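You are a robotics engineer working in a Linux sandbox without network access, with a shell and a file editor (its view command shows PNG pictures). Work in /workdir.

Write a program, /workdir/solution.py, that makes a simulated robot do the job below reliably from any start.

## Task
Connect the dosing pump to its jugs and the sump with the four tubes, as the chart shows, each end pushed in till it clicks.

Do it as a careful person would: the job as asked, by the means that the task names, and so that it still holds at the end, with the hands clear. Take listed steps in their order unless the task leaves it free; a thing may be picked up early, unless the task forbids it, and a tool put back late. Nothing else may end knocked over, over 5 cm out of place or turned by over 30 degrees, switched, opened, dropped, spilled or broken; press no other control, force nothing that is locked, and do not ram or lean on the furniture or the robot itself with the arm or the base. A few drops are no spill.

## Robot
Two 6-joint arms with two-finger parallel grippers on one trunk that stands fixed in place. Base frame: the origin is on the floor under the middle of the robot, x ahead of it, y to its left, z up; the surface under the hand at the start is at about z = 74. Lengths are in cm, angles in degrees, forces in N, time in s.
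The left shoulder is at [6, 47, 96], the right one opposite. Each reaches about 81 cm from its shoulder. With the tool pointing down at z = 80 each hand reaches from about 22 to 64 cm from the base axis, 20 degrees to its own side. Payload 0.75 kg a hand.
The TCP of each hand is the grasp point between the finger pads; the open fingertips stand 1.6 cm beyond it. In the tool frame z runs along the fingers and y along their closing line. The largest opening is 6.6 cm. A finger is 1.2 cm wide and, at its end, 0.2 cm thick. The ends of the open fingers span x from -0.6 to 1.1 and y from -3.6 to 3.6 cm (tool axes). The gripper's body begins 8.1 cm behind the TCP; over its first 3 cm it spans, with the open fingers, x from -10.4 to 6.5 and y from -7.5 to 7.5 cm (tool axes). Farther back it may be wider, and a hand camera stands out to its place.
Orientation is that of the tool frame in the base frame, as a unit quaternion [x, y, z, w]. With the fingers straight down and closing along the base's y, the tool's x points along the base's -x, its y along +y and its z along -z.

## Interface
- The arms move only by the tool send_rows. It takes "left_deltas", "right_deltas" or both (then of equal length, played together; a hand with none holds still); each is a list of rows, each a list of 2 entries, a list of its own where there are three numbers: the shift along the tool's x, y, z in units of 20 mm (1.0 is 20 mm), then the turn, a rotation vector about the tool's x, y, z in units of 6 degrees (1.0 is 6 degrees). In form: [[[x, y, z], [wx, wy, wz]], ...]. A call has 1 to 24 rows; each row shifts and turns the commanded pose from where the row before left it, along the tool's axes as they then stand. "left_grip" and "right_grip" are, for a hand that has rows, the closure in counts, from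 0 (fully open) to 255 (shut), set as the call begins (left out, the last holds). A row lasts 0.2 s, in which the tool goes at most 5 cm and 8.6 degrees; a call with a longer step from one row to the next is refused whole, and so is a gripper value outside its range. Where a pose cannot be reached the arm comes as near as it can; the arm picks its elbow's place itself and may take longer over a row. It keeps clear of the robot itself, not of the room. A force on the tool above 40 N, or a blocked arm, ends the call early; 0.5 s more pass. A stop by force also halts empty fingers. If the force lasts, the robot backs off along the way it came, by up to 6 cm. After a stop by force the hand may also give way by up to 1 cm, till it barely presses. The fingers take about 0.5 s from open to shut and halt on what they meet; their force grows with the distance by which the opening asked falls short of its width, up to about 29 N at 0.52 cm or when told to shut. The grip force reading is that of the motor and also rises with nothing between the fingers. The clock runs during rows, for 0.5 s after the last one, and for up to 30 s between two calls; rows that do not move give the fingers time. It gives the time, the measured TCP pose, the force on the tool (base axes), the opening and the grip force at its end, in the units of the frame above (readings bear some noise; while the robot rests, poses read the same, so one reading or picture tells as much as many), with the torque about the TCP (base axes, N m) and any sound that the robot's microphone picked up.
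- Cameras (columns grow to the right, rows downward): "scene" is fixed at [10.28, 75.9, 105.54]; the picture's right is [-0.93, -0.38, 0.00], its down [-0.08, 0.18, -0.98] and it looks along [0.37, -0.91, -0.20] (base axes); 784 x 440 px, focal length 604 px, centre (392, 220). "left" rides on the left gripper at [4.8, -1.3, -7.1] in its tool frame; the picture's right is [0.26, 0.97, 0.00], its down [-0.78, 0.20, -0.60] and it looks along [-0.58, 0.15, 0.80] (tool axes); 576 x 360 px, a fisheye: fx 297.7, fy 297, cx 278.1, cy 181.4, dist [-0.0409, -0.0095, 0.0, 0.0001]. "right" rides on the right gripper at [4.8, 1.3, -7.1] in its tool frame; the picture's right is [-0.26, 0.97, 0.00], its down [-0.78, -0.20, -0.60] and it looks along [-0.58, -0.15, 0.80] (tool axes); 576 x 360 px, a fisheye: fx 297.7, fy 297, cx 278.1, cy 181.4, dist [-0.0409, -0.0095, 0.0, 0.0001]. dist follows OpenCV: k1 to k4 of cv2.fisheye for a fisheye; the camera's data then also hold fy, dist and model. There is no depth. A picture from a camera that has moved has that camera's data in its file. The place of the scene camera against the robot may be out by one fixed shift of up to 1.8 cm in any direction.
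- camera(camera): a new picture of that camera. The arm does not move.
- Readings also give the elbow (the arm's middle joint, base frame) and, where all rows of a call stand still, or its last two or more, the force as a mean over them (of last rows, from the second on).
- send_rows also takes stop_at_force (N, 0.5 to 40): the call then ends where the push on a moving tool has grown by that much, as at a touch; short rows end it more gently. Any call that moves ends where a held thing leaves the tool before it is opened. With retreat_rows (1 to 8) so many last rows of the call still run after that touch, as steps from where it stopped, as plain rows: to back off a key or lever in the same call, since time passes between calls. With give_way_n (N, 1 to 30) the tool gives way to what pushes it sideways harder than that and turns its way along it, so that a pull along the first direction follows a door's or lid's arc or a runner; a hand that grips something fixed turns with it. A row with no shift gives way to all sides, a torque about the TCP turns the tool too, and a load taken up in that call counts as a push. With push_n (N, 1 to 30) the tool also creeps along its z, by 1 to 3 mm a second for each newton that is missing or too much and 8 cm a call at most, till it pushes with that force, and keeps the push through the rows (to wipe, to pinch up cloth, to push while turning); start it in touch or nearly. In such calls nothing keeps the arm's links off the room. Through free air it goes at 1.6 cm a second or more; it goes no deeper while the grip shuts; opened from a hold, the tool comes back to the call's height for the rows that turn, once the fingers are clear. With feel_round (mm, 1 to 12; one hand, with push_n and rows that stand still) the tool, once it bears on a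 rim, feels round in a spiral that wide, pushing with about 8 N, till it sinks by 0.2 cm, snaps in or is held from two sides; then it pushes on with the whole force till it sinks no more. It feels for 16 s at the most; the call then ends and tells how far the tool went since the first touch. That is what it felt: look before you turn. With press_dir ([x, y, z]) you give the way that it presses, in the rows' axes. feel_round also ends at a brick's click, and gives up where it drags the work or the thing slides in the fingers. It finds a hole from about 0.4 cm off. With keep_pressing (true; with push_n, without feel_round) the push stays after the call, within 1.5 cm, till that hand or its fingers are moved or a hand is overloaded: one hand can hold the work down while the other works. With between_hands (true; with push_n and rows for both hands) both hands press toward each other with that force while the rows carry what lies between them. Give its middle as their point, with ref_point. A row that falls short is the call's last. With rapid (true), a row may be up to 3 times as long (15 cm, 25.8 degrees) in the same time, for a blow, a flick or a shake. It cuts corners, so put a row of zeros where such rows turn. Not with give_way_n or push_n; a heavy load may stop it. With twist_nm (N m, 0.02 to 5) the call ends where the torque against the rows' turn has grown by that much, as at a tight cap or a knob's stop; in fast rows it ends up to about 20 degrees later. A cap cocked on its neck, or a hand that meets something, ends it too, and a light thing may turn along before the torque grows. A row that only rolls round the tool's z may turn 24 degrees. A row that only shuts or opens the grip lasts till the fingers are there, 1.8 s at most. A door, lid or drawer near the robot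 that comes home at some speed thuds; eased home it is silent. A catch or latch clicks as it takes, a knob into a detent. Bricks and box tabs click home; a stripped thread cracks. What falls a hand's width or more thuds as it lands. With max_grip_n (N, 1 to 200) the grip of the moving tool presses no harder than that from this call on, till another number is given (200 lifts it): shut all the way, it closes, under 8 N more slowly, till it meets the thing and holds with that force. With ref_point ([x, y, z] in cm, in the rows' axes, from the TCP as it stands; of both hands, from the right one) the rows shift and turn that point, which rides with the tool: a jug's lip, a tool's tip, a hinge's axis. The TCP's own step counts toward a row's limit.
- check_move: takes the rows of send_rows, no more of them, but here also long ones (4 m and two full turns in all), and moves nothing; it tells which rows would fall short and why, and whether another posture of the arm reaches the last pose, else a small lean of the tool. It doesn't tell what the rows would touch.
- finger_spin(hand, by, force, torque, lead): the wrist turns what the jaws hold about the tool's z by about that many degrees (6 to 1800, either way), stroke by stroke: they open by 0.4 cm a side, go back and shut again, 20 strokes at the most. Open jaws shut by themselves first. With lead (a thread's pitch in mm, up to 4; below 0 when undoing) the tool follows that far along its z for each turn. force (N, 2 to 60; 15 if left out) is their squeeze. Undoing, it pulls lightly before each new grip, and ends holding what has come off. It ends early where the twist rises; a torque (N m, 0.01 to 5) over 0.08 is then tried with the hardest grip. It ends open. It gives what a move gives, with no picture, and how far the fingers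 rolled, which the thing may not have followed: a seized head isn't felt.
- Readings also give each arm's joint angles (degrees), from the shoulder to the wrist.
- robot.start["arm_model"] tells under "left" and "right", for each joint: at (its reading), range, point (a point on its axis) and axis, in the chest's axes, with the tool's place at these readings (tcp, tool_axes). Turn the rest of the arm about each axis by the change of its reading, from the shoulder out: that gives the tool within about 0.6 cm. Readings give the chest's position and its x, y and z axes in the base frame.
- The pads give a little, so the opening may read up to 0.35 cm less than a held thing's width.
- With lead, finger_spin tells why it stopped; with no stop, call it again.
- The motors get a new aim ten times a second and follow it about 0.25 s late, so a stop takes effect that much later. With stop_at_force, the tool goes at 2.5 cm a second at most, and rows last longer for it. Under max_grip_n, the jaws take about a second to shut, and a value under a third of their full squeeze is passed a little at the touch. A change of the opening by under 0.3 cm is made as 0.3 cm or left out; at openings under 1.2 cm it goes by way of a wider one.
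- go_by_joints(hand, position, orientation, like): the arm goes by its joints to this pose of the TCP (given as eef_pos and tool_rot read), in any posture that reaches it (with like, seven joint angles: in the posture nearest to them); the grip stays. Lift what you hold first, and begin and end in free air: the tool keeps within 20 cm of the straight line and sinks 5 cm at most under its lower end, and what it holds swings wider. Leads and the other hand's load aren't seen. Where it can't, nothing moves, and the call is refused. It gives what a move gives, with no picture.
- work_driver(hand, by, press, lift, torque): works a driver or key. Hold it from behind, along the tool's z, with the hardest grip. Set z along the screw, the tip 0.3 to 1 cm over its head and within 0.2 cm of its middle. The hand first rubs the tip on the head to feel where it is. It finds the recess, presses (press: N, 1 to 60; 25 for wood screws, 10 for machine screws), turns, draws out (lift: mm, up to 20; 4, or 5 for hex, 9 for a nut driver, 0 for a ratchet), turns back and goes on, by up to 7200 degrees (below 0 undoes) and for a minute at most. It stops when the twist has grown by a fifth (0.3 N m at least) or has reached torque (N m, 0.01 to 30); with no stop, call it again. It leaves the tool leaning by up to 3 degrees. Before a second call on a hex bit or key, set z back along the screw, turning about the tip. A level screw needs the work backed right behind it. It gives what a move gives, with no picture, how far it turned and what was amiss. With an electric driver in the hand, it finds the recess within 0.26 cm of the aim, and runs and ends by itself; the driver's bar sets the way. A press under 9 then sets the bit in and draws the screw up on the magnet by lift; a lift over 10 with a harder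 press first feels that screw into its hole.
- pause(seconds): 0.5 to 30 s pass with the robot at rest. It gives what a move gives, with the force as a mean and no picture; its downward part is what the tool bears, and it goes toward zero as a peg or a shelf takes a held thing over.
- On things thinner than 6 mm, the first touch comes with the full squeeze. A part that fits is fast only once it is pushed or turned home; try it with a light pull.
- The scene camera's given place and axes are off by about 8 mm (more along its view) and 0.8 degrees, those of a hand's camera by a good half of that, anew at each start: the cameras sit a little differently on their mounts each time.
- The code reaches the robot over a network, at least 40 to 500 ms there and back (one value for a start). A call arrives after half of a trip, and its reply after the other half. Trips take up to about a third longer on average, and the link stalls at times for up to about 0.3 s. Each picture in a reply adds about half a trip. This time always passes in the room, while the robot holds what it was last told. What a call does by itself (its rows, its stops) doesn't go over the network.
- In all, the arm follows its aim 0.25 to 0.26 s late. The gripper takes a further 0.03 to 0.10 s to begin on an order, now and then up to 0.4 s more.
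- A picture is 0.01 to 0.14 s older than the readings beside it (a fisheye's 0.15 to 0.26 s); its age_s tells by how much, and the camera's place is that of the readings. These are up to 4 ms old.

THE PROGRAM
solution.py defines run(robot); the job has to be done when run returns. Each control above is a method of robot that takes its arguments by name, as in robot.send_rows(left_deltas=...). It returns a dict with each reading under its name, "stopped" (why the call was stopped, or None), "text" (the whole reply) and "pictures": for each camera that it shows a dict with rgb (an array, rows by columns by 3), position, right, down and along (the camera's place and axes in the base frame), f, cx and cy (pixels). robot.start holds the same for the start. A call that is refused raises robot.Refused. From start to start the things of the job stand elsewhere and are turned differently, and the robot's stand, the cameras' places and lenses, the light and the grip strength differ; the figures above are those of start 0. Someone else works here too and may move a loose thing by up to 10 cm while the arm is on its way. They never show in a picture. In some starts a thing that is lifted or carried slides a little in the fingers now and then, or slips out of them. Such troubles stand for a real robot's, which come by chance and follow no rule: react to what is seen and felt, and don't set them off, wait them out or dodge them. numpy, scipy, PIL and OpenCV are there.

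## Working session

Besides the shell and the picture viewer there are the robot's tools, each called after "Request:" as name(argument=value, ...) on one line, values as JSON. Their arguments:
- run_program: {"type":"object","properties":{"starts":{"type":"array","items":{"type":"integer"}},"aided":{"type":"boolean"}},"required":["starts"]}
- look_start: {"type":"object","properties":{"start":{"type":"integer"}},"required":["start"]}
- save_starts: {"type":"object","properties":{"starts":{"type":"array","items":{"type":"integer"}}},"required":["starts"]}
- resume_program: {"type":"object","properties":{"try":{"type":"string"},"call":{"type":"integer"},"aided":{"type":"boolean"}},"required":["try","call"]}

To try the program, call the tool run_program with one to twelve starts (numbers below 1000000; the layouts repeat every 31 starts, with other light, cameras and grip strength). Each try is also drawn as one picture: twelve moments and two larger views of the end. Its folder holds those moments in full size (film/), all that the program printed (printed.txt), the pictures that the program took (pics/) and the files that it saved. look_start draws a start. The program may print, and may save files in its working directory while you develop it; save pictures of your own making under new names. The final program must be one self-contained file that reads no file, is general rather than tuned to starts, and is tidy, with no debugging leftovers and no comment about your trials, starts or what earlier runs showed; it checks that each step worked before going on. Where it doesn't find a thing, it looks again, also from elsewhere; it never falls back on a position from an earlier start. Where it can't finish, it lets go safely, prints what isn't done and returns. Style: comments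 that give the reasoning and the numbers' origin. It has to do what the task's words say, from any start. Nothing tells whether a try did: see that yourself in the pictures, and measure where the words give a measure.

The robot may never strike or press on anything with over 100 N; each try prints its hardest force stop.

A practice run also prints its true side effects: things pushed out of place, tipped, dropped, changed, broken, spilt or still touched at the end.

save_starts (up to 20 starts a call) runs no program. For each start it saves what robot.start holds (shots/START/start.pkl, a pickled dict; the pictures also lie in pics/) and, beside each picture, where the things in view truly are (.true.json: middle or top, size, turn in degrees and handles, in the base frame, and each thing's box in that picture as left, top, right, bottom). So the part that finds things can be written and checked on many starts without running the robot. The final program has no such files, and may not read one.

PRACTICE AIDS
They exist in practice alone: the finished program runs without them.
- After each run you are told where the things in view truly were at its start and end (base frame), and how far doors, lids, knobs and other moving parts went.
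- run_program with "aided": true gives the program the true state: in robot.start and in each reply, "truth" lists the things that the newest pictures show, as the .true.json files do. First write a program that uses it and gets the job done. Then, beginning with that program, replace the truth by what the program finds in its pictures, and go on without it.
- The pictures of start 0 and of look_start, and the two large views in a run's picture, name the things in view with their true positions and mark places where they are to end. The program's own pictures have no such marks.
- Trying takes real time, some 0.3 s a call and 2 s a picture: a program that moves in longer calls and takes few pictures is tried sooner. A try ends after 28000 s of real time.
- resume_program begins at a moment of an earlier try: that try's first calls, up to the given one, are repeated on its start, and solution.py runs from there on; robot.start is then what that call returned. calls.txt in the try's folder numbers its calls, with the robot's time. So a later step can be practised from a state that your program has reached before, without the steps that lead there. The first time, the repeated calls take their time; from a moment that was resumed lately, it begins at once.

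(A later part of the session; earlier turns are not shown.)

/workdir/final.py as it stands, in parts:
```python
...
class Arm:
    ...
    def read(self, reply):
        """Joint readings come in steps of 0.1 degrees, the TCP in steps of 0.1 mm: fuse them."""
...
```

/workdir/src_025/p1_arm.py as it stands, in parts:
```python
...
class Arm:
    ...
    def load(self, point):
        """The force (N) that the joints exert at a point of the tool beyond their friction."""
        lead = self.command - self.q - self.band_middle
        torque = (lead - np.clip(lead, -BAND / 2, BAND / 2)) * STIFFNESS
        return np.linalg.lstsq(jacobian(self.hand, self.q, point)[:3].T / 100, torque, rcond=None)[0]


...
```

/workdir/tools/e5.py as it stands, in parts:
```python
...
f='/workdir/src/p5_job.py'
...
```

Request:
run_program(starts=[630,635,636,637,638,639,640,641,642,643,644,645])

```text
start 630: the program ran to its end; ended at 813 s after 388 calls; force stops 0; side effects: none; picture: runs/070_start630/film.png
truly, at the start (base frame, cm): red dosing tube middle [32.2, 2.6, 74.4]; red tube plug middle [30.8, -8.9, 74.8], turned 5.0 degrees; red tube plug middle [34.9, -8.7, 74.8], turned 178.0 degrees; blue dosing tube middle [32.6, 14.7, 74.4]; blue tube plug middle [26.9, 4.0, 74.8], turned 151.0 degrees; blue tube plug middle [33.7, 3.0, 74.8], turned -98.0 degrees; red dosing tube middle [26.2, -31.5, 74.4]; red tube plug middle [23.6, -20.1, 74.8], turned 3.0 degrees; red tube plug middle [28.2, -20.0, 74.8], turned 179.0 degrees; blue dosing tube middle [41.7, -25.4, 74.4]; blue tube plug middle [37.5, -14.5, 74.8], turned -172.0 degrees; blue tube plug middle [42.0, -13.7, 74.8], turned 13.0 degrees; nano sump middle [51.7, -34.3, 79.3],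 turned -89.0 degrees; buffer jug middle [47.3, 6.9, 79.9], turned -101.0 degrees; calcium jug middle [49.5, 19.0, 79.9], turned -90.0 degrees; twin dosing pump middle [51.9, -11.2, 78.0], turned -101.0 degrees
truly, at the end (base frame, cm): red dosing tube middle [50.6, 6.9, 93.4]; red tube plug middle [46.5, 19.0, 85.7], turned 93.0 degrees; red tube plug middle [49.6, -3.8, 83.1], turned -158.0 degrees; blue dosing tube middle [50.6, -2.7, 92.3]; blue tube plug middle [44.4, 7.4, 85.7], turned 116.0 degrees; blue tube plug middle [47.8, -13.2, 83.2], turned -87.0 degrees; red dosing tube middle [50.6, -17.5, 93.5]; red tube plug middle [47.2, -29.1, 85.7], turned 119.0 degrees; red tube plug middle [48.8, -7.9, 83.1], turned -43.0 degrees; blue dosing tube middle [49.6, -25.2, 94.4]; blue tube plug middle [47.3, -35.5, 85.7], turned 87.0 degrees; blue tube plug middle [47.0, -17.4, 83.2], turned -40.0 degrees; nano sump middle [51.7, -34.3, 79.3], turned -90.0 degrees
All eight plugs clicked home.

start 635: the program ran to its end; ended at 658 s after 400 calls; force stops 0; side effects: none; picture: runs/070_start635/film.png
truly, at the start (base frame, cm): red dosing tube middle [44.8, 8.3, 74.4]; red tube plug middle [37.1, 0.5, 74.8], turned 147.0 degrees; red tube plug middle [41.1, -2.0, 74.8], turned -32.0 degrees; blue dosing tube middle [40.2, 26.8, 74.4]; blue tube plug middle [33.0, 17.6, 74.8], turned 152.0 degrees; blue tube plug middle [37.1, 15.5, 74.8], turned -24.0 degrees; red dosing tube middle [31.3, -28.4, 74.4]; red tube plug middle [32.0, -16.7, 74.8], turned -13.0 degrees; red tube plug middle [36.4, -17.9, 74.8], turned 164.0 degrees; blue dosing tube middle [39.2, -22.9, 74.4]; blue tube plug middle [39.2, -11.2, 74.8],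 turned 167.0 degrees; blue tube plug middle [43.7, -12.1, 74.8], turned -8.0 degrees; nano sump middle [56.4, -24.1, 79.3], turned -93.0 degrees; twin dosing pump middle [54.5, 1.0, 78.0], turned -95.0 degrees; buffer jug middle [54.3, 17.8, 79.9], turned -92.0 degrees; calcium jug middle [63.9, 29.4, 79.9], turned -73.0 degrees
truly, at the end (base frame, cm): red dosing tube middle [59.2, 15.5, 92.9]; red tube plug middle [61.0, 28.5, 85.8], turned 75.0 degrees; red tube plug middle [51.5, 8.3, 83.2], turned -158.0 degrees; blue dosing tube middle [54.9, 6.9, 93.0]; blue tube plug middle [51.4, 17.8, 85.7], turned 72.0 degrees; blue tube plug middle [50.7, -1.3, 83.2], turned -146.0 degrees; red dosing tube middle [54.2, -6.2, 93.5]; red tube plug middle [52.2, -18.6, 85.7], turned 110.0 degrees; red tube plug middle [51.1, 4.0, 83.2], turned -18.0 degrees; blue dosing tube middle [53.5, -13.8, 94.0]; blue tube plug middle [51.9, -25.0, 85.7], turned 110.0 degrees; blue tube plug middle [50.2, -5.5, 83.1], turned -23.0 degrees
All eight plugs clicked home.

start 636: the program ran to its end; ended at 858 s after 474 calls; force stops 0; side effects: none; picture: runs/070_start636/film.png
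truly, at the start (base frame, cm): red dosing tube middle [43.9, 11.8, 74.4]; red tube plug middle [39.0, 1.2, 74.8], turned -11.0 degrees; red tube plug middle [43.5, 0.1, 74.8], turned 165.0 degrees; blue dosing tube middle [30.5, 15.2, 74.4]; blue tube plug middle [29.9, 3.5, 74.8], turned -173.0 degrees; blue tube plug middle [34.4, 4.2, 74.8], turned 11.0 degrees; red dosing tube middle [40.5, -21.4, 74.5]; red tube plug middle [31.9, -12.7, 74.8], turned 35.0 degrees; red tube plug middle [37.4, -10.4, 74.8], turned 10.0 degrees; blue dosing tube middle [41.7, -19.8, 74.5]; blue tube plug middle [40.2, -8.1, 74.8], turned 173.0 degrees; blue tube plug middle [44.9, -8.6, 74.8], turned 176.0 degrees; nano sump middle [54.8, -23.9, 79.3], turned -81.0 degrees; buffer jug middle [56.2, 17.3, 79.9], turned -90.0 degrees; twin dosing pump middle [54.4, -0.2, 78.0], turned -82.0 degrees; calcium jug middle [55.5, 27.9, 79.9], turned -86.0 degrees
truly, at the end (base frame, cm): red dosing tube middle [54.1, 15.9, 93.4]; red tube plug middle [52.5, 27.7, 85.7], turned 92.0 degrees; red tube plug middle [49.6, 6.6, 83.1], turned -118.0 degrees; blue dosing tube middle [54.8, 5.7, 93.6]; blue tube plug middle [53.2, 17.3, 85.7], turned 91.0 degrees; blue tube plug middle [50.4, -3.0, 83.2], turned -158.0 degrees; red dosing tube middle [52.5, -7.4, 93.5]; red tube plug middle [49.6, -19.4, 85.8], turned 118.0 degrees; red tube plug middle [50.0, 2.3, 83.2], turned -22.0 degrees; blue dosing tube middle [52.5, -15.1, 94.5]; blue tube plug middle [50.6, -25.8, 85.8], turned 87.0 degrees; blue tube plug middle [50.7, -7.2, 83.1], turned -15.0 degrees
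pump B out: the pump B out is not where it was
All eight plugs clicked home.

start 637: the program ran to its end; ended at 790 s after 389 calls; force stops 0; side effects: none; picture: runs/070_start637/film.png
truly, at the start (base frame, cm): red dosing tube middle [44.2, 27.3, 74.4]; red tube plug middle [41.0, 16.1, 74.8], turned -2.0 degrees; red tube plug middle [45.6, 15.7, 74.8], turned 173.0 degrees; blue dosing tube middle [33.2, 21.6, 74.4]; blue tube plug middle [28.6, 10.9, 74.8], turned 166.0 degrees; blue tube plug middle [33.1, 9.9, 74.8], turned -10.0 degrees; red dosing tube middle [45.2, -8.7, 74.6]; red tube plug middle [41.7, 1.4, 74.8], turned 7.0 degrees; red tube plug middle [46.3, 1.9, 74.8], turned -174.0 degrees; blue dosing tube middle [35.2, -16.5, 74.3]; blue tube plug middle [39.8, -5.7, 74.8], turned 144.0 degrees; blue tube plug middle [43.6, -8.3, 74.8], turned -30.0 degrees; nano sump middle [55.9, -22.4, 79.3], turned -77.0 degrees; twin dosing pump middle [55.4, 0.2, 78.0], turned -96.0 degrees; buffer jug middle [57.8, 17.5, 79.9], turned -79.0 degrees; calcium jug middle [58.1, 30.3, 79.9], turned -85.0 degrees
truly, at the end (base frame, cm): red dosing tube middle [56.7, 17.6, 93.2]; red tube plug middle [55.1, 30.0, 85.8], turned 83.0 degrees; red tube plug middle [52.6, 7.5, 83.1], turned -131.0 degrees; blue dosing tube middle [56.9, 5.7, 93.3]; blue tube plug middle [54.9, 17.0, 85.7], turned 90.0 degrees; blue tube plug middle [51.6, -2.0, 83.1], turned -144.0 degrees; red dosing tube middle [55.2, -6.9, 93.2]; red tube plug middle [50.3, -18.4, 85.7], turned 89.0 degrees; blue dosing tube middle [53.4, -12.9, 92.9]; blue tube plug middle [51.8, -24.6, 85.7], turned 123.0 degrees; blue tube plug middle [51.2,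 -6.2, 83.2], turned -23.0 degrees
All eight plugs clicked home.

start 638: the program ran to its end; ended at 762 s after 393 calls; force stops 0; side effects: none; picture: runs/070_start638/film.png
truly, at the start (base frame, cm): red dosing tube middle [43.0, 12.3, 74.4]; red tube plug middle [38.6, 1.5, 74.8], turned -8.0 degrees; red tube plug middle [43.1, 0.6, 74.8], turned 167.0 degrees; blue dosing tube middle [37.3, 22.8, 74.4]; blue tube plug middle [32.7, 12.1, 74.8], turned 167.0 degrees; blue tube plug middle [37.2, 11.2, 74.8], turned -10.0 degrees; red dosing tube middle [35.7, -18.5, 74.4]; red tube plug middle [30.1, -8.3, 74.8], turned 19.0 degrees; red tube plug middle [34.4, -6.8, 74.8], turned -166.0 degrees; blue dosing tube middle [43.2, -20.2, 74.4]; blue tube plug middle [39.5, -8.9, 74.8], turned -174.0 degrees; blue tube plug middle [44.2, -8.7, 74.8], turned 8.0 degrees; nano sump middle [53.6, -22.4, 79.3], turned -92.0 degrees; twin dosing pump middle [56.6, 1.5, 78.0], turned -91.0 degrees; buffer jug middle [55.2, 17.8, 79.9], turned -88.0 degrees; calcium jug middle [55.2, 29.5, 79.9], turned -104.0 degrees
truly, at the end (base frame, cm): red dosing tube middle [54.5, 18.4, 93.8]; red tube plug middle [52.3, 30.2, 85.7], turned 60.0 degrees; red tube plug middle [53.1, 8.6, 83.1], turned -124.0 degrees; blue dosing tube middle [55.9, 7.2, 93.7]; blue tube plug middle [52.2, 17.7, 85.7], turned 82.0 degrees; blue tube plug middle [53.0, -1.0, 83.1], turned -142.0 degrees; red dosing tube middle [53.4, -5.6, 93.7]; red tube plug middle [49.2, -17.1, 85.7], turned 108.0 degrees; blue dosing tube middle [53.0, -13.3, 94.5]; blue tube plug middle [49.0, -23.5, 85.7], turned 88.0 degrees; blue tube plug middle [52.9, -5.2, 83.1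], turned -30.0 degrees; calcium jug middle [55.2, 29.5, 79.9], turned -104.0 degrees
All eight plugs clicked home.

start 639: the program ran to its end; ended at 689 s after 427 calls; force stops 0; side effects: none; picture: runs/070_start639/film.png
truly, at the start (base frame, cm): red dosing tube middle [36.5, 18.1, 74.7]; red tube plug middle [37.6, 6.7, 74.8], turned -72.0 degrees; red tube plug middle [41.8, 7.7, 74.8], turned -163.0 degrees; blue dosing tube middle [34.1, 15.0, 74.4]; blue tube plug middle [28.3, 5.2, 74.8], turned 164.0 degrees; blue tube plug middle [33.4, 2.8, 74.8], turned 7.0 degrees; red dosing tube middle [30.7, -23.4, 74.4]; red tube plug middle [31.2, -11.7, 74.8], turned -12.0 degrees; red tube plug middle [35.7, -12.8, 74.8], turned 155.0 degrees; blue dosing tube middle [39.3, -11.7, 74.3]; blue tube plug middle [39.5, 0.2, 74.8], turned 162.0 degrees; blue tube plug middle [43.9, -1.1, 74.8], turned -16.0 degrees; nano sump middle [56.7, -18.5, 79.3], turned -93.0 degrees; twin dosing pump middle [53.8, 4.5, 78.0], turned -89.0 degrees; buffer jug middle [52.9, 22.2, 79.9], turned -88.0 degrees; calcium jug middle [50.9, 33.1, 79.9], turned -86.0 degrees
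truly, at the end (base frame, cm): red dosing tube middle [51.8, 21.4, 93.6]; red tube plug middle [48.0, 32.9, 85.7], turned 101.0 degrees; red tube plug middle [50.2, 11.3, 83.1], turned -129.0 degrees; blue dosing tube middle [53.3, 10.9, 93.6]; blue tube plug middle [49.9, 22.0, 85.9], turned 90.0 degrees; blue tube plug middle [50.3, 1.8, 83.2], turned -147.0 degrees; red dosing tube middle [53.6, -1.5, 93.9]; red tube plug middle [52.5, -13.1, 85.7], turned 119.0 degrees; red tube plug middle [50.2, 7.1, 83.2], turned -18.0 degrees; blue dosing tube middle [52.6, -9.2, 94.7]; blue tube plug middle [52.1, -19.5, 85.8], turned 107.0 degrees; blue tube plug middle [50.4, -2.5, 83.1], turned -13.0 degrees; calcium jug middle [51.0, 33.1, 79.9], turned -86.0 degrees
pump B out: the plug lies askew in the fingers
All eight plugs clicked home.

start 640: the program ran to its end; ended at 747 s after 419 calls; force stops 0; side effects: none; picture: runs/070_start640/film.png
truly, at the start (base frame, cm): red dosing tube middle [35.5, 1.0, 75.0]; red tube plug middle [32.6, -10.3, 74.8], turned 1.0 degrees; red tube plug middle [37.3, -10.3, 74.8], turned 0.0 degrees; blue dosing tube middle [38.0, 12.7, 74.3]; blue tube plug middle [32.1, 2.7, 74.8], turned 160.0 degrees; blue tube plug middle [36.4, 1.1, 74.8], turned -16.0 degrees; red dosing tube middle [31.9, -30.0, 74.4]; red tube plug middle [29.8, -18.4, 74.8], turned 1.0 degrees; red tube plug middle [34.4, -18.5, 74.8], turned 177.0 degrees; blue dosing tube middle [40.3, -29.4, 74.4]; blue tube plug middle [39.6, -17.7, 74.8], turned 170.0 degrees; blue tube plug middle [44.2, -18.3, 74.8], turned -5.0 degrees; buffer jug middle [54.5, 7.5, 79.9], turned -90.0 degrees; twin dosing pump middle [53.7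, -8.8, 78.0], turned -84.0 degrees; calcium jug middle [63.0, 19.0, 79.9], turned -72.0 degrees; nano sump middle [55.5, -32.2, 79.3], turned -79.0 degrees
truly, at the end (base frame, cm): red dosing tube middle [57.4, 5.2, 92.8]; red tube plug middle [60.3, 18.0, 85.8], turned 66.0 degrees; red tube plug middle [49.5, -2.3, 83.1], turned 149.0 degrees; blue dosing tube middle [47.3, -1.3, 85.7]; blue tube plug middle [50.5, -11.8, 83.2], turned -136.0 degrees; blue tube plug middle [51.5, 7.4, 85.7], turned 70.0 degrees; red dosing tube middle [53.3, -16.8, 93.7]; red tube plug middle [50.1, -28.0, 85.7], turned 114.0 degrees; red tube plug middle [49.9, -6.6, 83.2], turned -12.0 degrees; blue dosing tube middle [53.4, -22.6, 92.8]; blue tube plug middle [51.3, -34.3, 85.7], turned 87.0 degrees; blue tube plug middle [51.0, -16.1, 83.1], turned -15.0 degrees; nano sump middle [55.5, -32.2, 79.3], turned -79.0 degrees
calcium jug: the plug does not lie as it did
All eight plugs clicked home.

start 641: the program ran to its end; ended at 702 s after 425 calls; force stops 0; side effects: none; picture: runs/070_start641/film.png
truly, at the start (base frame, cm): red dosing tube middle [39.2, 21.4, 74.3]; red tube plug middle [40.7, 9.9, 74.8], turned 22.0 degrees; red tube plug middle [45.0, 11.3, 74.8], turned -165.0 degrees; blue dosing tube middle [41.8, 14.0, 75.0]; blue tube plug middle [33.6, 5.6, 74.8], turned -24.0 degrees; blue tube plug middle [37.7, 3.6, 74.8], turned -27.0 degrees; red dosing tube middle [29.1, -14.7, 74.4]; red tube plug middle [29.9, -3.1, 74.8], turned -13.0 degrees; red tube plug middle [34.3, -4.3, 74.8], turned 163.0 degrees; blue dosing tube middle [43.5, -13.3, 74.3]; blue tube plug middle [39.8, -2.7, 74.8], turned -164.0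 degrees; blue tube plug middle [44.2, -1.4, 74.8], turned 19.0 degrees; calcium jug middle [54.9, 33.0, 79.9], turned -85.0 degrees; buffer jug middle [56.2, 20.3, 79.9], turned -90.0 degrees; nano sump middle [52.2, -20.1, 79.3], turned -91.0 degrees; twin dosing pump middle [56.9, 3.7, 78.0], turned -102.0 degrees
truly, at the end (base frame, cm): red dosing tube middle [55.2, 21.0, 93.9]; red tube plug middle [52.0, 32.7, 85.8], turned 82.0 degrees; red tube plug middle [54.8, 11.3, 83.1], turned -131.0 degrees; blue dosing tube middle [56.4, 8.6, 93.3]; blue tube plug middle [53.2, 20.3, 85.7], turned 70.0 degrees; blue tube plug middle [52.9, 1.9, 83.1], turned -147.0 degrees; red dosing tube middle [54.3, -4.2, 93.4]; red tube plug middle [47.8, -14.8, 85.8], turned 101.0 degrees; red tube plug middle [54.0, 7.1, 83.1], turned -32.0 degrees; blue dosing tube middle [50.7, -9.3, 92.9]; blue tube plug middle [47.7, -21.2, 85.8], turned 81.0 degrees; blue tube plug middle [52.1, -2.3, 83.2], turned -46.0 degrees; calcium jug middle [54.9, 33.0, 79.9], turned -85.0 degrees
All eight plugs clicked home.

start 642: the program ran to its end; ended at 810 s after 444 calls; force stops 0; side effects: none; picture: runs/070_start642/film.png
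truly, at the start (base frame, cm): red dosing tube middle [45.0, 14.2, 74.5]; red tube plug middle [40.6, 4.8, 74.8], turned -19.0 degrees; red tube plug middle [44.4, 2.3, 74.9], turned 5.0 degrees; blue dosing tube middle [39.8, 26.4, 74.4]; blue tube plug middle [31.4, 18.3, 74.8], turned 144.0 degrees; blue tube plug middle [35.2, 15.7, 74.8], turned -32.0 degrees; red dosing tube middle [29.1, -23.4, 74.4]; red tube plug middle [31.0, -11.9, 74.8], turned -19.0 degrees; red tube plug middle [35.3, -13.5, 74.8], turned 157.0 degrees; blue dosing tube middle [45.4, -15.4, 74.4]; blue tube plug middle [40.0, -5.0, 74.8], turned -166.0 degrees; blue tube plug middle [44.4, -3.7, 74.8], turned 19.0 degrees; buffer jug middle [53.7, 17.7, 79.9], turned -87.0 degrees; twin dosing pump middle [54.6, 1.0, 78.0], turned -78.0 degrees; nano sump middle [56.9, -24.1, 79.3], turned -90.0 degrees; calcium jug middle [54.6, 29.9, 79.9], turned -90.0 degrees
truly, at the end (base frame, cm): red dosing tube middle [53.7, 17.7, 92.4]; red tube plug middle [51.6, 29.9, 85.7], turned 99.0 degrees; red tube plug middle [49.7, 7.0, 83.1], turned -143.0 degrees; blue dosing tube middle [53.8, 6.4, 93.9]; blue tube plug middle [50.7, 17.5, 85.7], turned 81.0 degrees; blue tube plug middle [51.7, -2.4, 83.2], turned -160.0 degrees; red dosing tube middle [54.2, -6.7, 93.6]; red tube plug middle [52.4, -18.9, 85.7], turned 106.0 degrees; red tube plug middle [50.6, 2.8, 83.2], turned -15.0 degrees; blue dosing tube middle [55.3, -14.6, 94.1]; blue tube plug middle [52.4, -25.3, 85.7], turned 108.0 degrees; blue tube plug middle [52.7, -6.5, 83.2], turned -19.0 degrees; calcium jug middle [54.6, 30.0, 79.9], turned -90.0 degrees
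All eight plugs clicked home.

start 643: the program ran to its end; ended at 807 s after 414 calls; force stops 0; side effects: none; picture: runs/070_start643/film.png
truly, at the start (base frame, cm): red dosing tube middle [33.3, 16.5, 74.5]; red tube plug middle [35.5, 5.3, 74.8], turned -159.0 degrees; red tube plug middle [39.8, 7.1, 74.8], turned 24.0 degrees; blue dosing tube middle [32.3, 28.0, 74.3]; blue tube plug middle [27.0, 17.6, 74.8], turned 167.0 degrees; blue tube plug middle [31.4, 16.3, 74.8], turned -12.0 degrees; red dosing tube middle [28.2, -16.0, 74.4]; red tube plug middle [25.5, -4.6, 74.8], turned 4.0 degrees; red tube plug middle [30.2, -4.5, 74.8], turned -180.0 degrees; blue dosing tube middle [37.5, -13.1, 74.4]; blue tube plug middle [34.9, -1.7, 74.8], turned 180.0 degrees; blue tube plug middle [39.5, -1.5, 74.8], turned 5.0 degrees; nano sump middle [47.9, -19.3, 79.3], turned -91.0 degrees; buffer jug middle [48.9, 23.9, 79.9], turned -78.0 degrees; twin dosing pump middle [49.8, 6.1, 78.0], turned -87.0 degrees; calcium jug middle [48.0, 35.6, 79.9], turned -85.0 degrees
truly, at the end (base frame, cm): red dosing tube middle [48.9, 23.0, 93.1]; red tube plug middle [45.0, 35.3, 85.7], turned 84.0 degrees; red tube plug middle [45.8, 12.8, 83.1], turned -118.0 degrees; blue dosing tube middle [50.1, 12.3, 93.2]; blue tube plug middle [46.0, 23.2, 85.8], turned 99.0 degrees; blue tube plug middle [46.3, 3.2, 83.1], turned -120.0 degrees; red dosing tube middle [48.8, -2.8, 93.1]; red tube plug middle [43.6, -14.0, 85.8], turned 86.0 degrees; red tube plug middle [46.0, 8.6, 83.1], turned -27.0 degrees; blue dosing tube middle [46.9, -8.4, 92.4]; blue tube plug middle [43.4, -20.4, 85.7], turned 98.0 degrees; blue tube plug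 middle [46.5, -1.0, 83.1], turned -39.0 degrees; calcium jug middle [48.0, 35.6, 79.9], turned -85.0 degrees; buffer jug middle [49.0, 23.8, 79.9], turned -78.0 degrees; nano sump middle [47.9, -19.3, 79.3], turned -91.0 degrees
calcium jug: the plug does not lie as it did
All eight plugs clicked home.

start 644: the program ran to its end; ended at 825 s after 405 calls; force stops 0; side effects: none; picture: runs/070_start644/film.png
truly, at the start (base frame, cm): red dosing tube middle [34.6, -0.8, 74.4]; red tube plug middle [33.3, -12.4, 74.8], turned 7.0 degrees; red tube plug middle [37.8, -12.0, 74.8], turned -177.0 degrees; blue dosing tube middle [42.5, 6.2, 74.4]; blue tube plug middle [39.0, -5.0, 74.8], turned 172.0 degrees; blue tube plug middle [43.6, -5.5, 74.8], turned -4.0 degrees; red dosing tube middle [32.7, -36.8, 74.4]; red tube plug middle [29.3, -25.6, 74.8], turned 7.0 degrees; red tube plug middle [33.9, -25.2, 74.8], turned -176.0 degrees; blue dosing tube middle [41.8, -35.2, 74.4]; blue tube plug middle [39.4, -23.7, 74.8], turned 178.0 degrees; blue tube plug middle [44.0, -23.7, 74.8], turned 3.0 degrees; nano sump middle [56.0, -34.1, 79.3], turned -87.0 degrees; buffer jug middle [55.3, 6.7, 79.9], turned -88.0 degrees; twin dosing pump middle [53.8, -10.2, 78.0], turned -99.0 degrees; calcium jug middle [59.2, 19.0, 79.9], turned -71.0 degrees
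truly, at the end (base frame, cm): red dosing tube middle [56.1, 6.0, 93.6]; red tube plug middle [56.4, 18.1, 85.8], turned 73.0 degrees; red tube plug middle [51.3, -2.8, 83.2], turned -165.0 degrees; blue dosing tube middle [55.1, -4.2, 92.9]; blue tube plug middle [52.3, 6.5, 85.7], turned 84.0 degrees; blue tube plug middle [49.8, -12.3, 83.1], turned -91.0 degrees; red dosing tube middle [54.3, -17.3, 93.4]; red tube plug middle [51.3, -29.1, 85.8], turned 123.0 degrees; red tube plug middle [50.6, -7.0, 83.1], turned -44.0 degrees; blue dosing tube middle [53.3, -23.8, 92.3]; blue tube plug middle [51.6, -35.5, 85.7], turned 108.0 degrees; blue tube plug middle [49.2, -16.5, 83.2], turned -26.0 degrees; nano sump middle [56.0, -34.1, 79.3], turned -87.0 degrees
All eight plugs clicked home.

start 645: the program ran to its end; ended at 664 s after 385 calls; force stops 0; side effects: none; picture: runs/070_start645/film.png
truly, at the start (base frame, cm): red dosing tube middle [37.5, 8.2, 74.4]; red tube plug middle [34.7, -3.0, 74.8], turned 2.0 degrees; red tube plug middle [39.2, -3.4, 74.8], turned 176.0 degrees; blue dosing tube middle [34.4, 19.8, 74.5]; blue tube plug middle [31.8, 8.2, 74.8], turned 176.0 degrees; blue tube plug middle [36.4, 8.5, 74.8], turned -88.0 degrees; red dosing tube middle [34.3, -29.5, 74.5]; red tube plug middle [28.9, -19.1, 74.8], turned 19.0 degrees; red tube plug middle [30.8, -18.8, 74.8], turned -65.0 degrees; blue dosing tube middle [36.7, -20.5, 74.4]; blue tube plug middle [39.1, -8.8, 74.8], turned 151.0 degrees; blue tube plug middle [43.1, -11.0, 74.8], turned 154.0 degrees; nano sump middle [52.5, -27.0, 79.3], turned -88.0 degrees; buffer jug middle [51.9, 13.1, 79.9], turned -93.0 degrees; calcium jug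 middle [55.5, 24.1, 79.9], turned -95.0 degrees; twin dosing pump middle [54.3, -4.5, 78.0], turned -95.0 degrees
truly, at the end (base frame, cm): red dosing tube middle [54.0, 12.4, 93.8]; red tube plug middle [52.5, 24.4, 85.8], turned 69.0 degrees; red tube plug middle [51.4, 2.7, 83.1], turned -135.0 degrees; blue dosing tube middle [53.4, 2.4, 93.2]; blue tube plug middle [49.0, 13.3, 85.8], turned 88.0 degrees; blue tube plug middle [50.5, -6.8, 83.1], turned -139.0 degrees; red dosing tube middle [51.9, -10.9, 94.0]; red tube plug middle [47.8, -22.0, 85.7], turned 90.0 degrees; red tube plug middle [51.0, -1.5, 83.1], turned -42.0 degrees; blue dosing tube middle [51.4, -18.5, 94.4]; blue tube plug middle [48.1, -28.4, 85.7], turned 109.0 degrees; blue tube plug middle [50.2, -11.1, 83.1], turned -38.0 degrees; nano sump middle [52.5, -27.0, 79.3], turned -88.0 degrees
All eight plugs clicked home.
```

```bash
cd /workdir; tail -3 runs/070_start639/calls.txt; cat > solution.py <<'EOF'
def run(robot):
    for cam in ("scene", "left"):
        r = robot.camera(camera=cam)
        for t in r.get("truth", []):
            if "tube plug" in t["name"] or "jug" in t["name"]:
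                print(cam, t)
EOF
cp solution.py probe5_solution.py
```

```text
425 682.8 s send_rows
426 684.7 s send_rows
427 688.5 s send_rows
```

Request:
resume_program(try="070_start639", call=427, aided=true)

```text
start 639: the program ran to its end; ended at 689 s after 2 calls; force stops 0; side effects: none; picture: runs/071_start639/film.png
truly, at the start (base frame, cm): red dosing tube middle [36.5, 18.1, 74.7]; red tube plug middle [37.6, 6.7, 74.8], turned -72.0 degrees; red tube plug middle [41.8, 7.7, 74.8], turned -163.0 degrees; blue dosing tube middle [34.1, 15.0, 74.4]; blue tube plug middle [28.3, 5.2, 74.8], turned 164.0 degrees; blue tube plug middle [33.4, 2.8, 74.8], turned 7.0 degrees; red dosing tube middle [30.7, -23.4, 74.4]; red tube plug middle [31.2, -11.7, 74.8], turned -12.0 degrees; red tube plug middle [35.7, -12.8, 74.8], turned 155.0 degrees; blue dosing tube middle [39.3, -11.7, 74.3]; blue tube plug middle [39.5, 0.2, 74.8], turned 162.0 degrees; blue tube plug middle [43.9, -1.1, 74.8], turned -16.0 degrees; nano sump middle [56.7, -18.5, 79.3], turned -93.0 degrees; twin dosing pump middle [53.8, 4.5, 78.0], turned -89.0 degrees; buffer jug middle [52.9, 22.2, 79.9], turned -88.0 degrees; calcium jug middle [50.9, 33.1, 79.9], turned -86.0 degrees
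truly, at the end (base frame, cm): red dosing tube middle [51.8, 21.4, 93.6]; red tube plug middle [48.0, 32.9, 85.7], turned 101.0 degrees; red tube plug middle [50.2, 11.3, 83.1], turned -129.0 degrees; blue dosing tube middle [53.3, 10.9, 93.6]; blue tube plug middle [49.9, 22.0, 85.9], turned 90.0 degrees; blue tube plug middle [50.3, 1.8, 83.2], turned -147.0 degrees; red dosing tube middle [53.6, -1.5, 93.9]; red tube plug middle [52.5, -13.1, 85.7], turned 119.0 degrees; red tube plug middle [50.2, 7.1, 83.2], turned -18.0 degrees; blue dosing tube middle [52.6, -9.2, 94.7]; blue tube plug middle [52.1, -19.5, 85.8], turned 107.0 degrees; blue tube plug middle [50.4, -2.5, 83.1], turned -13.0 degrees; calcium jug middle [51.0, 33.1, 79.9], turned -86.0 degrees
ube plug', 'centre': [48.0, 32.9, 85.7], 'size': [1.5, 1.5, 4.2], 'yaw': 101.0, 'tilt': 0, 'foot_top_z': [83.7, 87.8]}
scene {'name': 'red tube plug', 'centre': [50.2, 11.3, 83.1], 'size': [1.5, 1.5, 4.2], 'yaw': -129.0, 'tilt': 1, 'foot_top_z': [81.0, 85.2]}
scene {'name': 'blue tube plug', 'centre': [49.9, 22.0, 85.9], 'size': [1.5, 1.5, 4.2], 'yaw': 90.0, 'tilt': 0, 'foot_top_z': [83.8, 87.9]}
scene {'name': 'blue tube plug', 'centre': [50.3, 1.8, 83.2], 'size': [1.5, 1.5, 4.2], 'yaw': -147.0, 'tilt': 2, 'foot_top_z': [81.0, 85.3]}
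scene {'name': 'red tube plug', 'centre': [52.5, -13.1, 85.7], 'size': [1.5, 1.5, 4.2], 'yaw': 119.0, 'tilt': 0, 'foot_top_z': [83.6, 87.8]}
scene {'name': 'red tube plug', 'centre': [50.2, 7.1, 83.2], 'size': [1.5, 1.5, 4.2], 'yaw': -18.0, 'tilt': 1, 'foot_top_z': [81.1, 85.3]}
scene {'name': 'blue tube plug', 'centre': [52.1, -19.5, 85.8], 'size': [1.5, 1.5, 4.2], 'yaw': 107.0, 'tilt': 1, 'foot_top_z': [83.7, 87.8]}
scene {'name': 'blue tube plug', 'centre': [50.4, -2.5, 83.1], 'size': [1.5, 1.5, 4.2], 'yaw': -13.0, 'tilt': 1, 'foot_top_z': [81.0, 85.2]}
scene {'name': 'calcium jug', 'centre': [51.0, 33.1, 79.9], 'size': [8.5, 11.0, 11.8], 'yaw': -86.0, 'tilt': 0, 'foot_top_z': [74.0, 85.8]}
left {'name': 'red tube plug', 'centre': [48.0, 32.9, 85.7], 'size': [1.5, 1.5, 4.2], 'yaw': 101.0, 'tilt': 0, 'foot_top_z': [83.7, 87.8]}
left {'name': 'red tube plug', 'centre': [50.2, 11.3, 83.1], 'size': [1.5, 1.5, 4.2], 'yaw': -129.0, 'tilt': 1, 'foot_top_z': [81.0, 85.2]}
left {'name': 'blue tube plug', 'centre': [49.9, 22.0, 85.9], 'size': [1.5, 1.5, 4.2], 'yaw': 90.0, 'tilt': 0, 'foot_top_z': [83.8, 87.9]}
left {'name': 'blue tube plug', 'centre': [50.3, 1.8, 83.2], 'size': [1.5, 1.5, 4.2], 'yaw': -147.0, 'tilt': 2, 'foot_top_z': [81.0, 85.3]}
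left {'name': 'red tube plug', 'centre': [52.5, -13.1, 85.7], 'size': [1.5, 1.5, 4.2], 'yaw': 119.0, 'tilt': 0, 'foot_top_z': [83.6, 87.8]}
left {'name': 'red tube plug', 'centre': [50.2, 7.1, 83.2], 'size': [1.5, 1.5, 4.2], 'yaw': -18.0, 'tilt': 1, 'foot_top_z': [81.1, 85.3]}
left {'name': 'blue tube plug', 'centre': [52.1, -19.5, 85.8], 'size': [1.5, 1.5, 4.2], 'yaw': 107.0, 'tilt': 1, 'foot_top_z': [83.7, 87.8]}
left {'name': 'blue tube plug', 'centre': [50.4, -2.5, 83.1], 'size': [1.5, 1.5, 4.2], 'yaw': -13.0, 'tilt': 1, 'foot_top_z': [81.0, 85.2]}
left {'name': 'calcium jug', 'centre': [51.0, 33.1, 79.9], 'size': [8.5, 11.0, 11.8], 'yaw': -86.0, 'tilt': 0, 'foot_top_z': [74.0, 85.8]}
```

```bash
cd /workdir; cp v/solution_069.py solution.py
```

```text
(no output)
```

View /workdir/runs/070_start639/film.png

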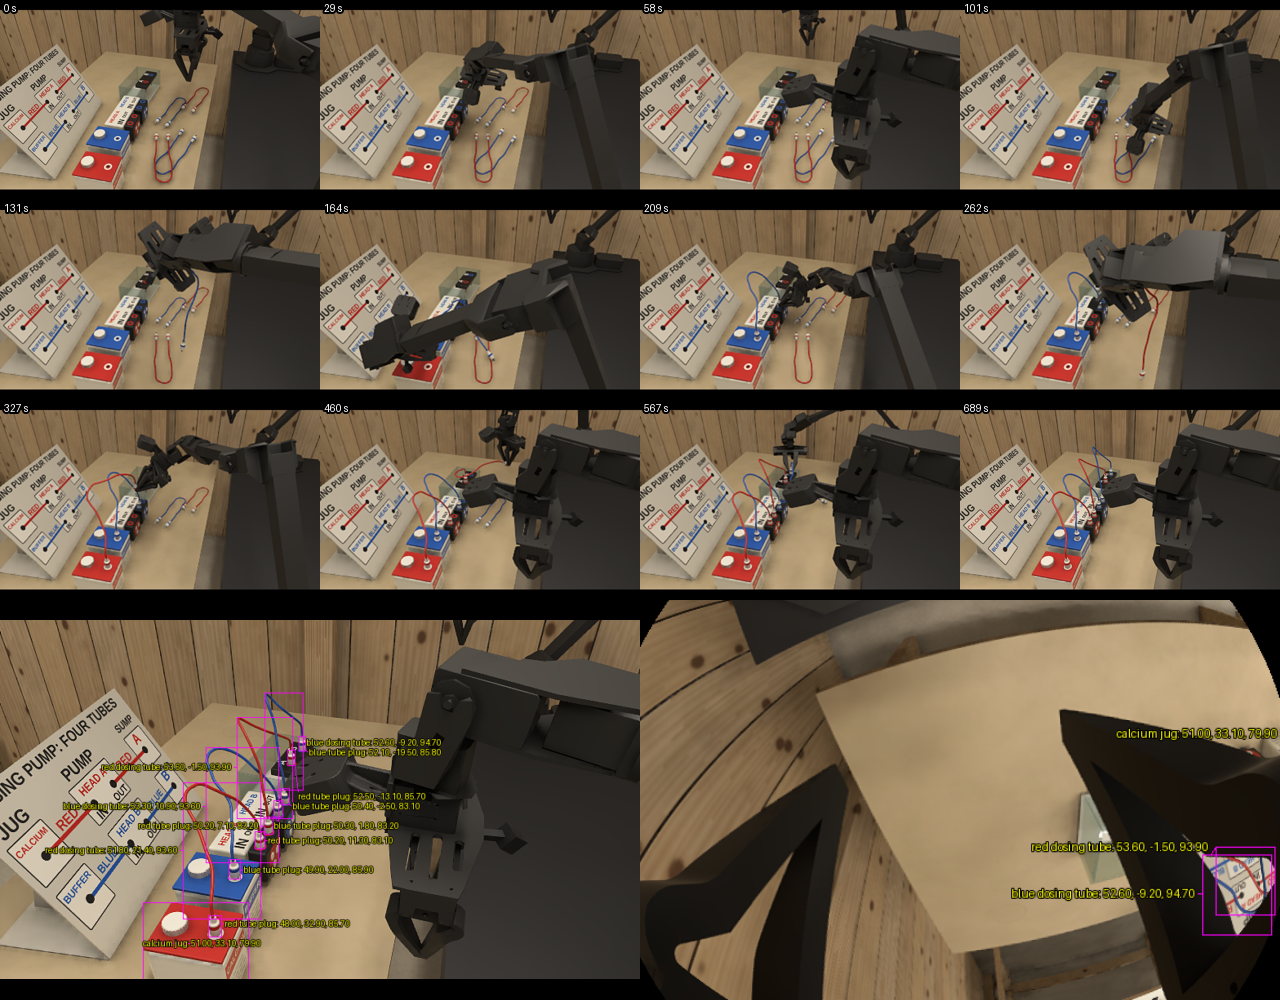

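```bash
cd /workdir; cmp solution.py v/solution_069.py && echo "solution.py = 069"; cmp solution.py runs/070_start645/solution.py && echo "same as the one run"; sed -n 70,100p runs/070_start639/calls.txt | tr '\n' ';'; echo; cat > /tmp/z.py <<'EOF'
import sys,glob,pickle,collections,numpy as np
sys.path[:0]=['/workdir/tools','/workdir/src']
fs=sorted(glob.glob('/workdir/runs/0[2-6]*/log.pkl'))
print(len(fs))
import os
print(sum(os.path.getsize(f) for f in fs)/1e9)
L=pickle.load(open(fs[-1],'rb'))
print(fs[-1],len(L),[ (l[0],sorted(k for k in l[2] if k in('truth','text'))) for l in L[:6]])
EOF
timeout 60 python /tmp/z.py
```

```text
solution.py = 069
same as the one run
70 134.9 s send_rows;71 137.5 s send_rows;72 138.8 s send_rows;73 138.9 s camera;74 140.5 s send_rows;75 140.6 s camera;76 142.0 s send_rows;77 143.3 s send_rows;78 143.4 s camera;79 144.6 s send_rows;80 145.6 s send_rows;81 146.5 s send_rows;82 147.5 s send_rows;83 149.5 s send_rows;84 151.0 s send_rows;85 152.6 s send_rows;86 154.2 s send_rows;87 155.7 s send_rows;88 157.3 s send_rows;89 159.0 s send_rows;90 160.4 s send_rows;91 161.8 s send_rows;92 163.5 s send_rows;93 166.7 s send_rows;94 166.8 s camera;95 169.5 s send_rows;96 169.6 s camera;97 175.4 s send_rows;98 175.4 s camera;99 176.9 s send_rows;100 176.9 s camera;
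134
7.875570562
/workdir/runs/060_start414/log.pkl 416 [('start', ['text', 'truth']), ('send_rows', ['text', 'truth']), ('send_rows', ['text', 'truth']), ('camera', ['text', 'truth']), ('send_rows', ['text', 'truth']), ('camera', ['text', 'truth'])]
```

```bash
cd /workdir; cat > /tmp/z.py <<'EOF'
import sys,glob,pickle,collections,numpy as np
from multiprocessing import Pool
sys.path[:0]=['/workdir/tools','/workdir/src']
def one(f):
    try: L=pickle.load(open(f,'rb'))
    except Exception: return []
    out=[]
    for i,l in enumerate(L):
        r=l[2]
        if l[0]!='send_rows' or 'heard' not in r.get('text','') or 'snap' not in r['text'] or 'truth' not in r: continue
        hand='left' if 'left_deltas' in l[1] else 'right'
        p=np.array(r[hand+'_eef_pos'])
        c=[t for t in r['truth'] if 'tube plug' in t['name'] and np.linalg.norm(np.array(t['centre'])-p)<4]
        if not c: continue
        c=np.array(min(c,key=lambda t:np.linalg.norm(np.array(t['centre'])-p))['centre'])
        later=[t['centre'][2] for m in L[i+4:] for t in m[2].get('truth',[]) if 'tube plug' in t['name'] and np.linalg.norm(np.array(t['centre'])-c)<1.2]
        if later: out.append((f.split('/')[-2],i,float(c[2]),later[0],later[-1]))
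    return out
if __name__=='__main__':
    with Pool(6) as P: R=sum(P.map(one,sorted(glob.glob('/workdir/runs/0[2-6]*/log.pkl'))),[])
    print(len(R))
    for k,name in ((2,'at click'),(3,'after letting go'),(4,'at end')):
        print(name,sorted(collections.Counter(r[k] for r in R).items()))
    for r in R:
        if r[4] in (85.9,83.3) or r[3] in (85.9,83.3): print(r)
EOF
nproc; timeout 200 python /tmp/z.py
```

```text
2
965
at click [(82.9, 1), (83.0, 7), (83.1, 377), (83.2, 81), (83.3, 5), (85.7, 299), (85.8, 186), (85.9, 9)]
after letting go [(83.1, 229), (83.2, 240), (83.3, 2), (85.7, 317), (85.8, 174), (85.9, 3)]
at end [(83.1, 228), (83.2, 241), (83.3, 2), (85.7, 309), (85.8, 182), (85.9, 3)]
('032_start231', 110, 85.9, 85.9, 85.9)
('032_start240', 176, 85.9, 85.9, 85.9)
('043_start330', 459, 83.3, 83.3, 83.3)
('046_start454', 350, 83.2, 83.3, 83.3)
('060_start303', 365, 85.9, 85.9, 85.9)
```

```bash
cd /workdir; wc -l solution.py; grep -n -i -E "debug|note\(|truth|open\(|pickle|imwrite|imread|\.load|trial|start [0-9]|TODO|PART" solution.py | head -20; grep -n -E "^(import|from) " solution.py; grep -n "print(" solution.py; awk 'length>120' solution.py | wc -l; python - <<'EOF'
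import ast,re
s=open('/workdir/solution.py').read();t=ast.parse(s)
names=[n.name for n in ast.walk(t) if isinstance(n,(ast.FunctionDef,ast.ClassDef))]
print('unused:',[n for n in names if len(re.findall(r'\b'+n+r'\b',s))<2 and not n.startswith('__')])
EOF
cmp solution.py runs/070_start645/solution.py && echo "identical to the version last run"
```

```text
1883 solution.py
224:                part = [forward(self.hand, last + (command - last) * t) for t in np.linspace(0, 1, count + 1)]
226:                       for a, b in zip(part, part[1:])) and abs(command - last).max() < 0.2 * count:
229:            poses += part[1:]
587:    parts = [patch([0], [-45, -20, 0, 20, 45], 0.75), patch([0.7, 1.05, 1.4], [-40, 0, 40], 0.75),
590:    ends, template = np.cumsum([len(part) for part in parts])[:-1], np.concatenate(parts)
602:            band, body, tail, tube, beside = (part.mean(1) for part in np.split(seen, ends, 1))
838:                part, miss = spread[2 * n:2 * n + 2, 2 * n:2 * n + 2], misses[2 * n:2 * n + 2]
839:                area = 2 * np.pi * np.sqrt(np.linalg.det(part))
840:                return np.log(300 ** 2 / area) - miss @ np.linalg.solve(part, miss) / 2
845:                part = slice(2 * k, 2 * k + 2)
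846:                pull = spread[:, part] @ np.linalg.inv(spread[part, part])
847:                misses, spread = misses - pull @ misses[part], spread - pull @ spread[part]
1200:                finger_gap, gap = (room.distance(swept[part], table=False, loose=False) for part in (fingers, ~fingers))
1344:                        apart = min((np.degrees(np.arccos(min(1, sight @ unit(target - view.centre))))
1347:                        options.append((0.3 * abs(q - arm.q).max() + 3 * (1 + sight[2]) + 3 * shortfall(apart, 35, 0)
1497:        for part in (1, 0.6, 0.3):
1498:            goal = arm.joints_for(position + UP * height * part, axes)
18:import copy
20:import cv2
21:import numpy as np
22:from scipy.spatial.transform import Rotation
1785:            print(f"{port.name}: {trouble}")
1801:                print(f"{port.name}: {trouble}")
1820:                print(f"{port.name}: {trouble}")
1853:                print(f"The {arm.hand} hand stays where it is: {trouble}")
1877:                    print(f"Leaving the tube from the {first.name} to the {second.name}: {trouble}")
1880:        print(f"Giving up: {trouble}")
1883:    print("No plug has clicked into: " + ", ".join(missing) if missing else "All eight plugs clicked home.")
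0
unused: []
identical to the version last run
```

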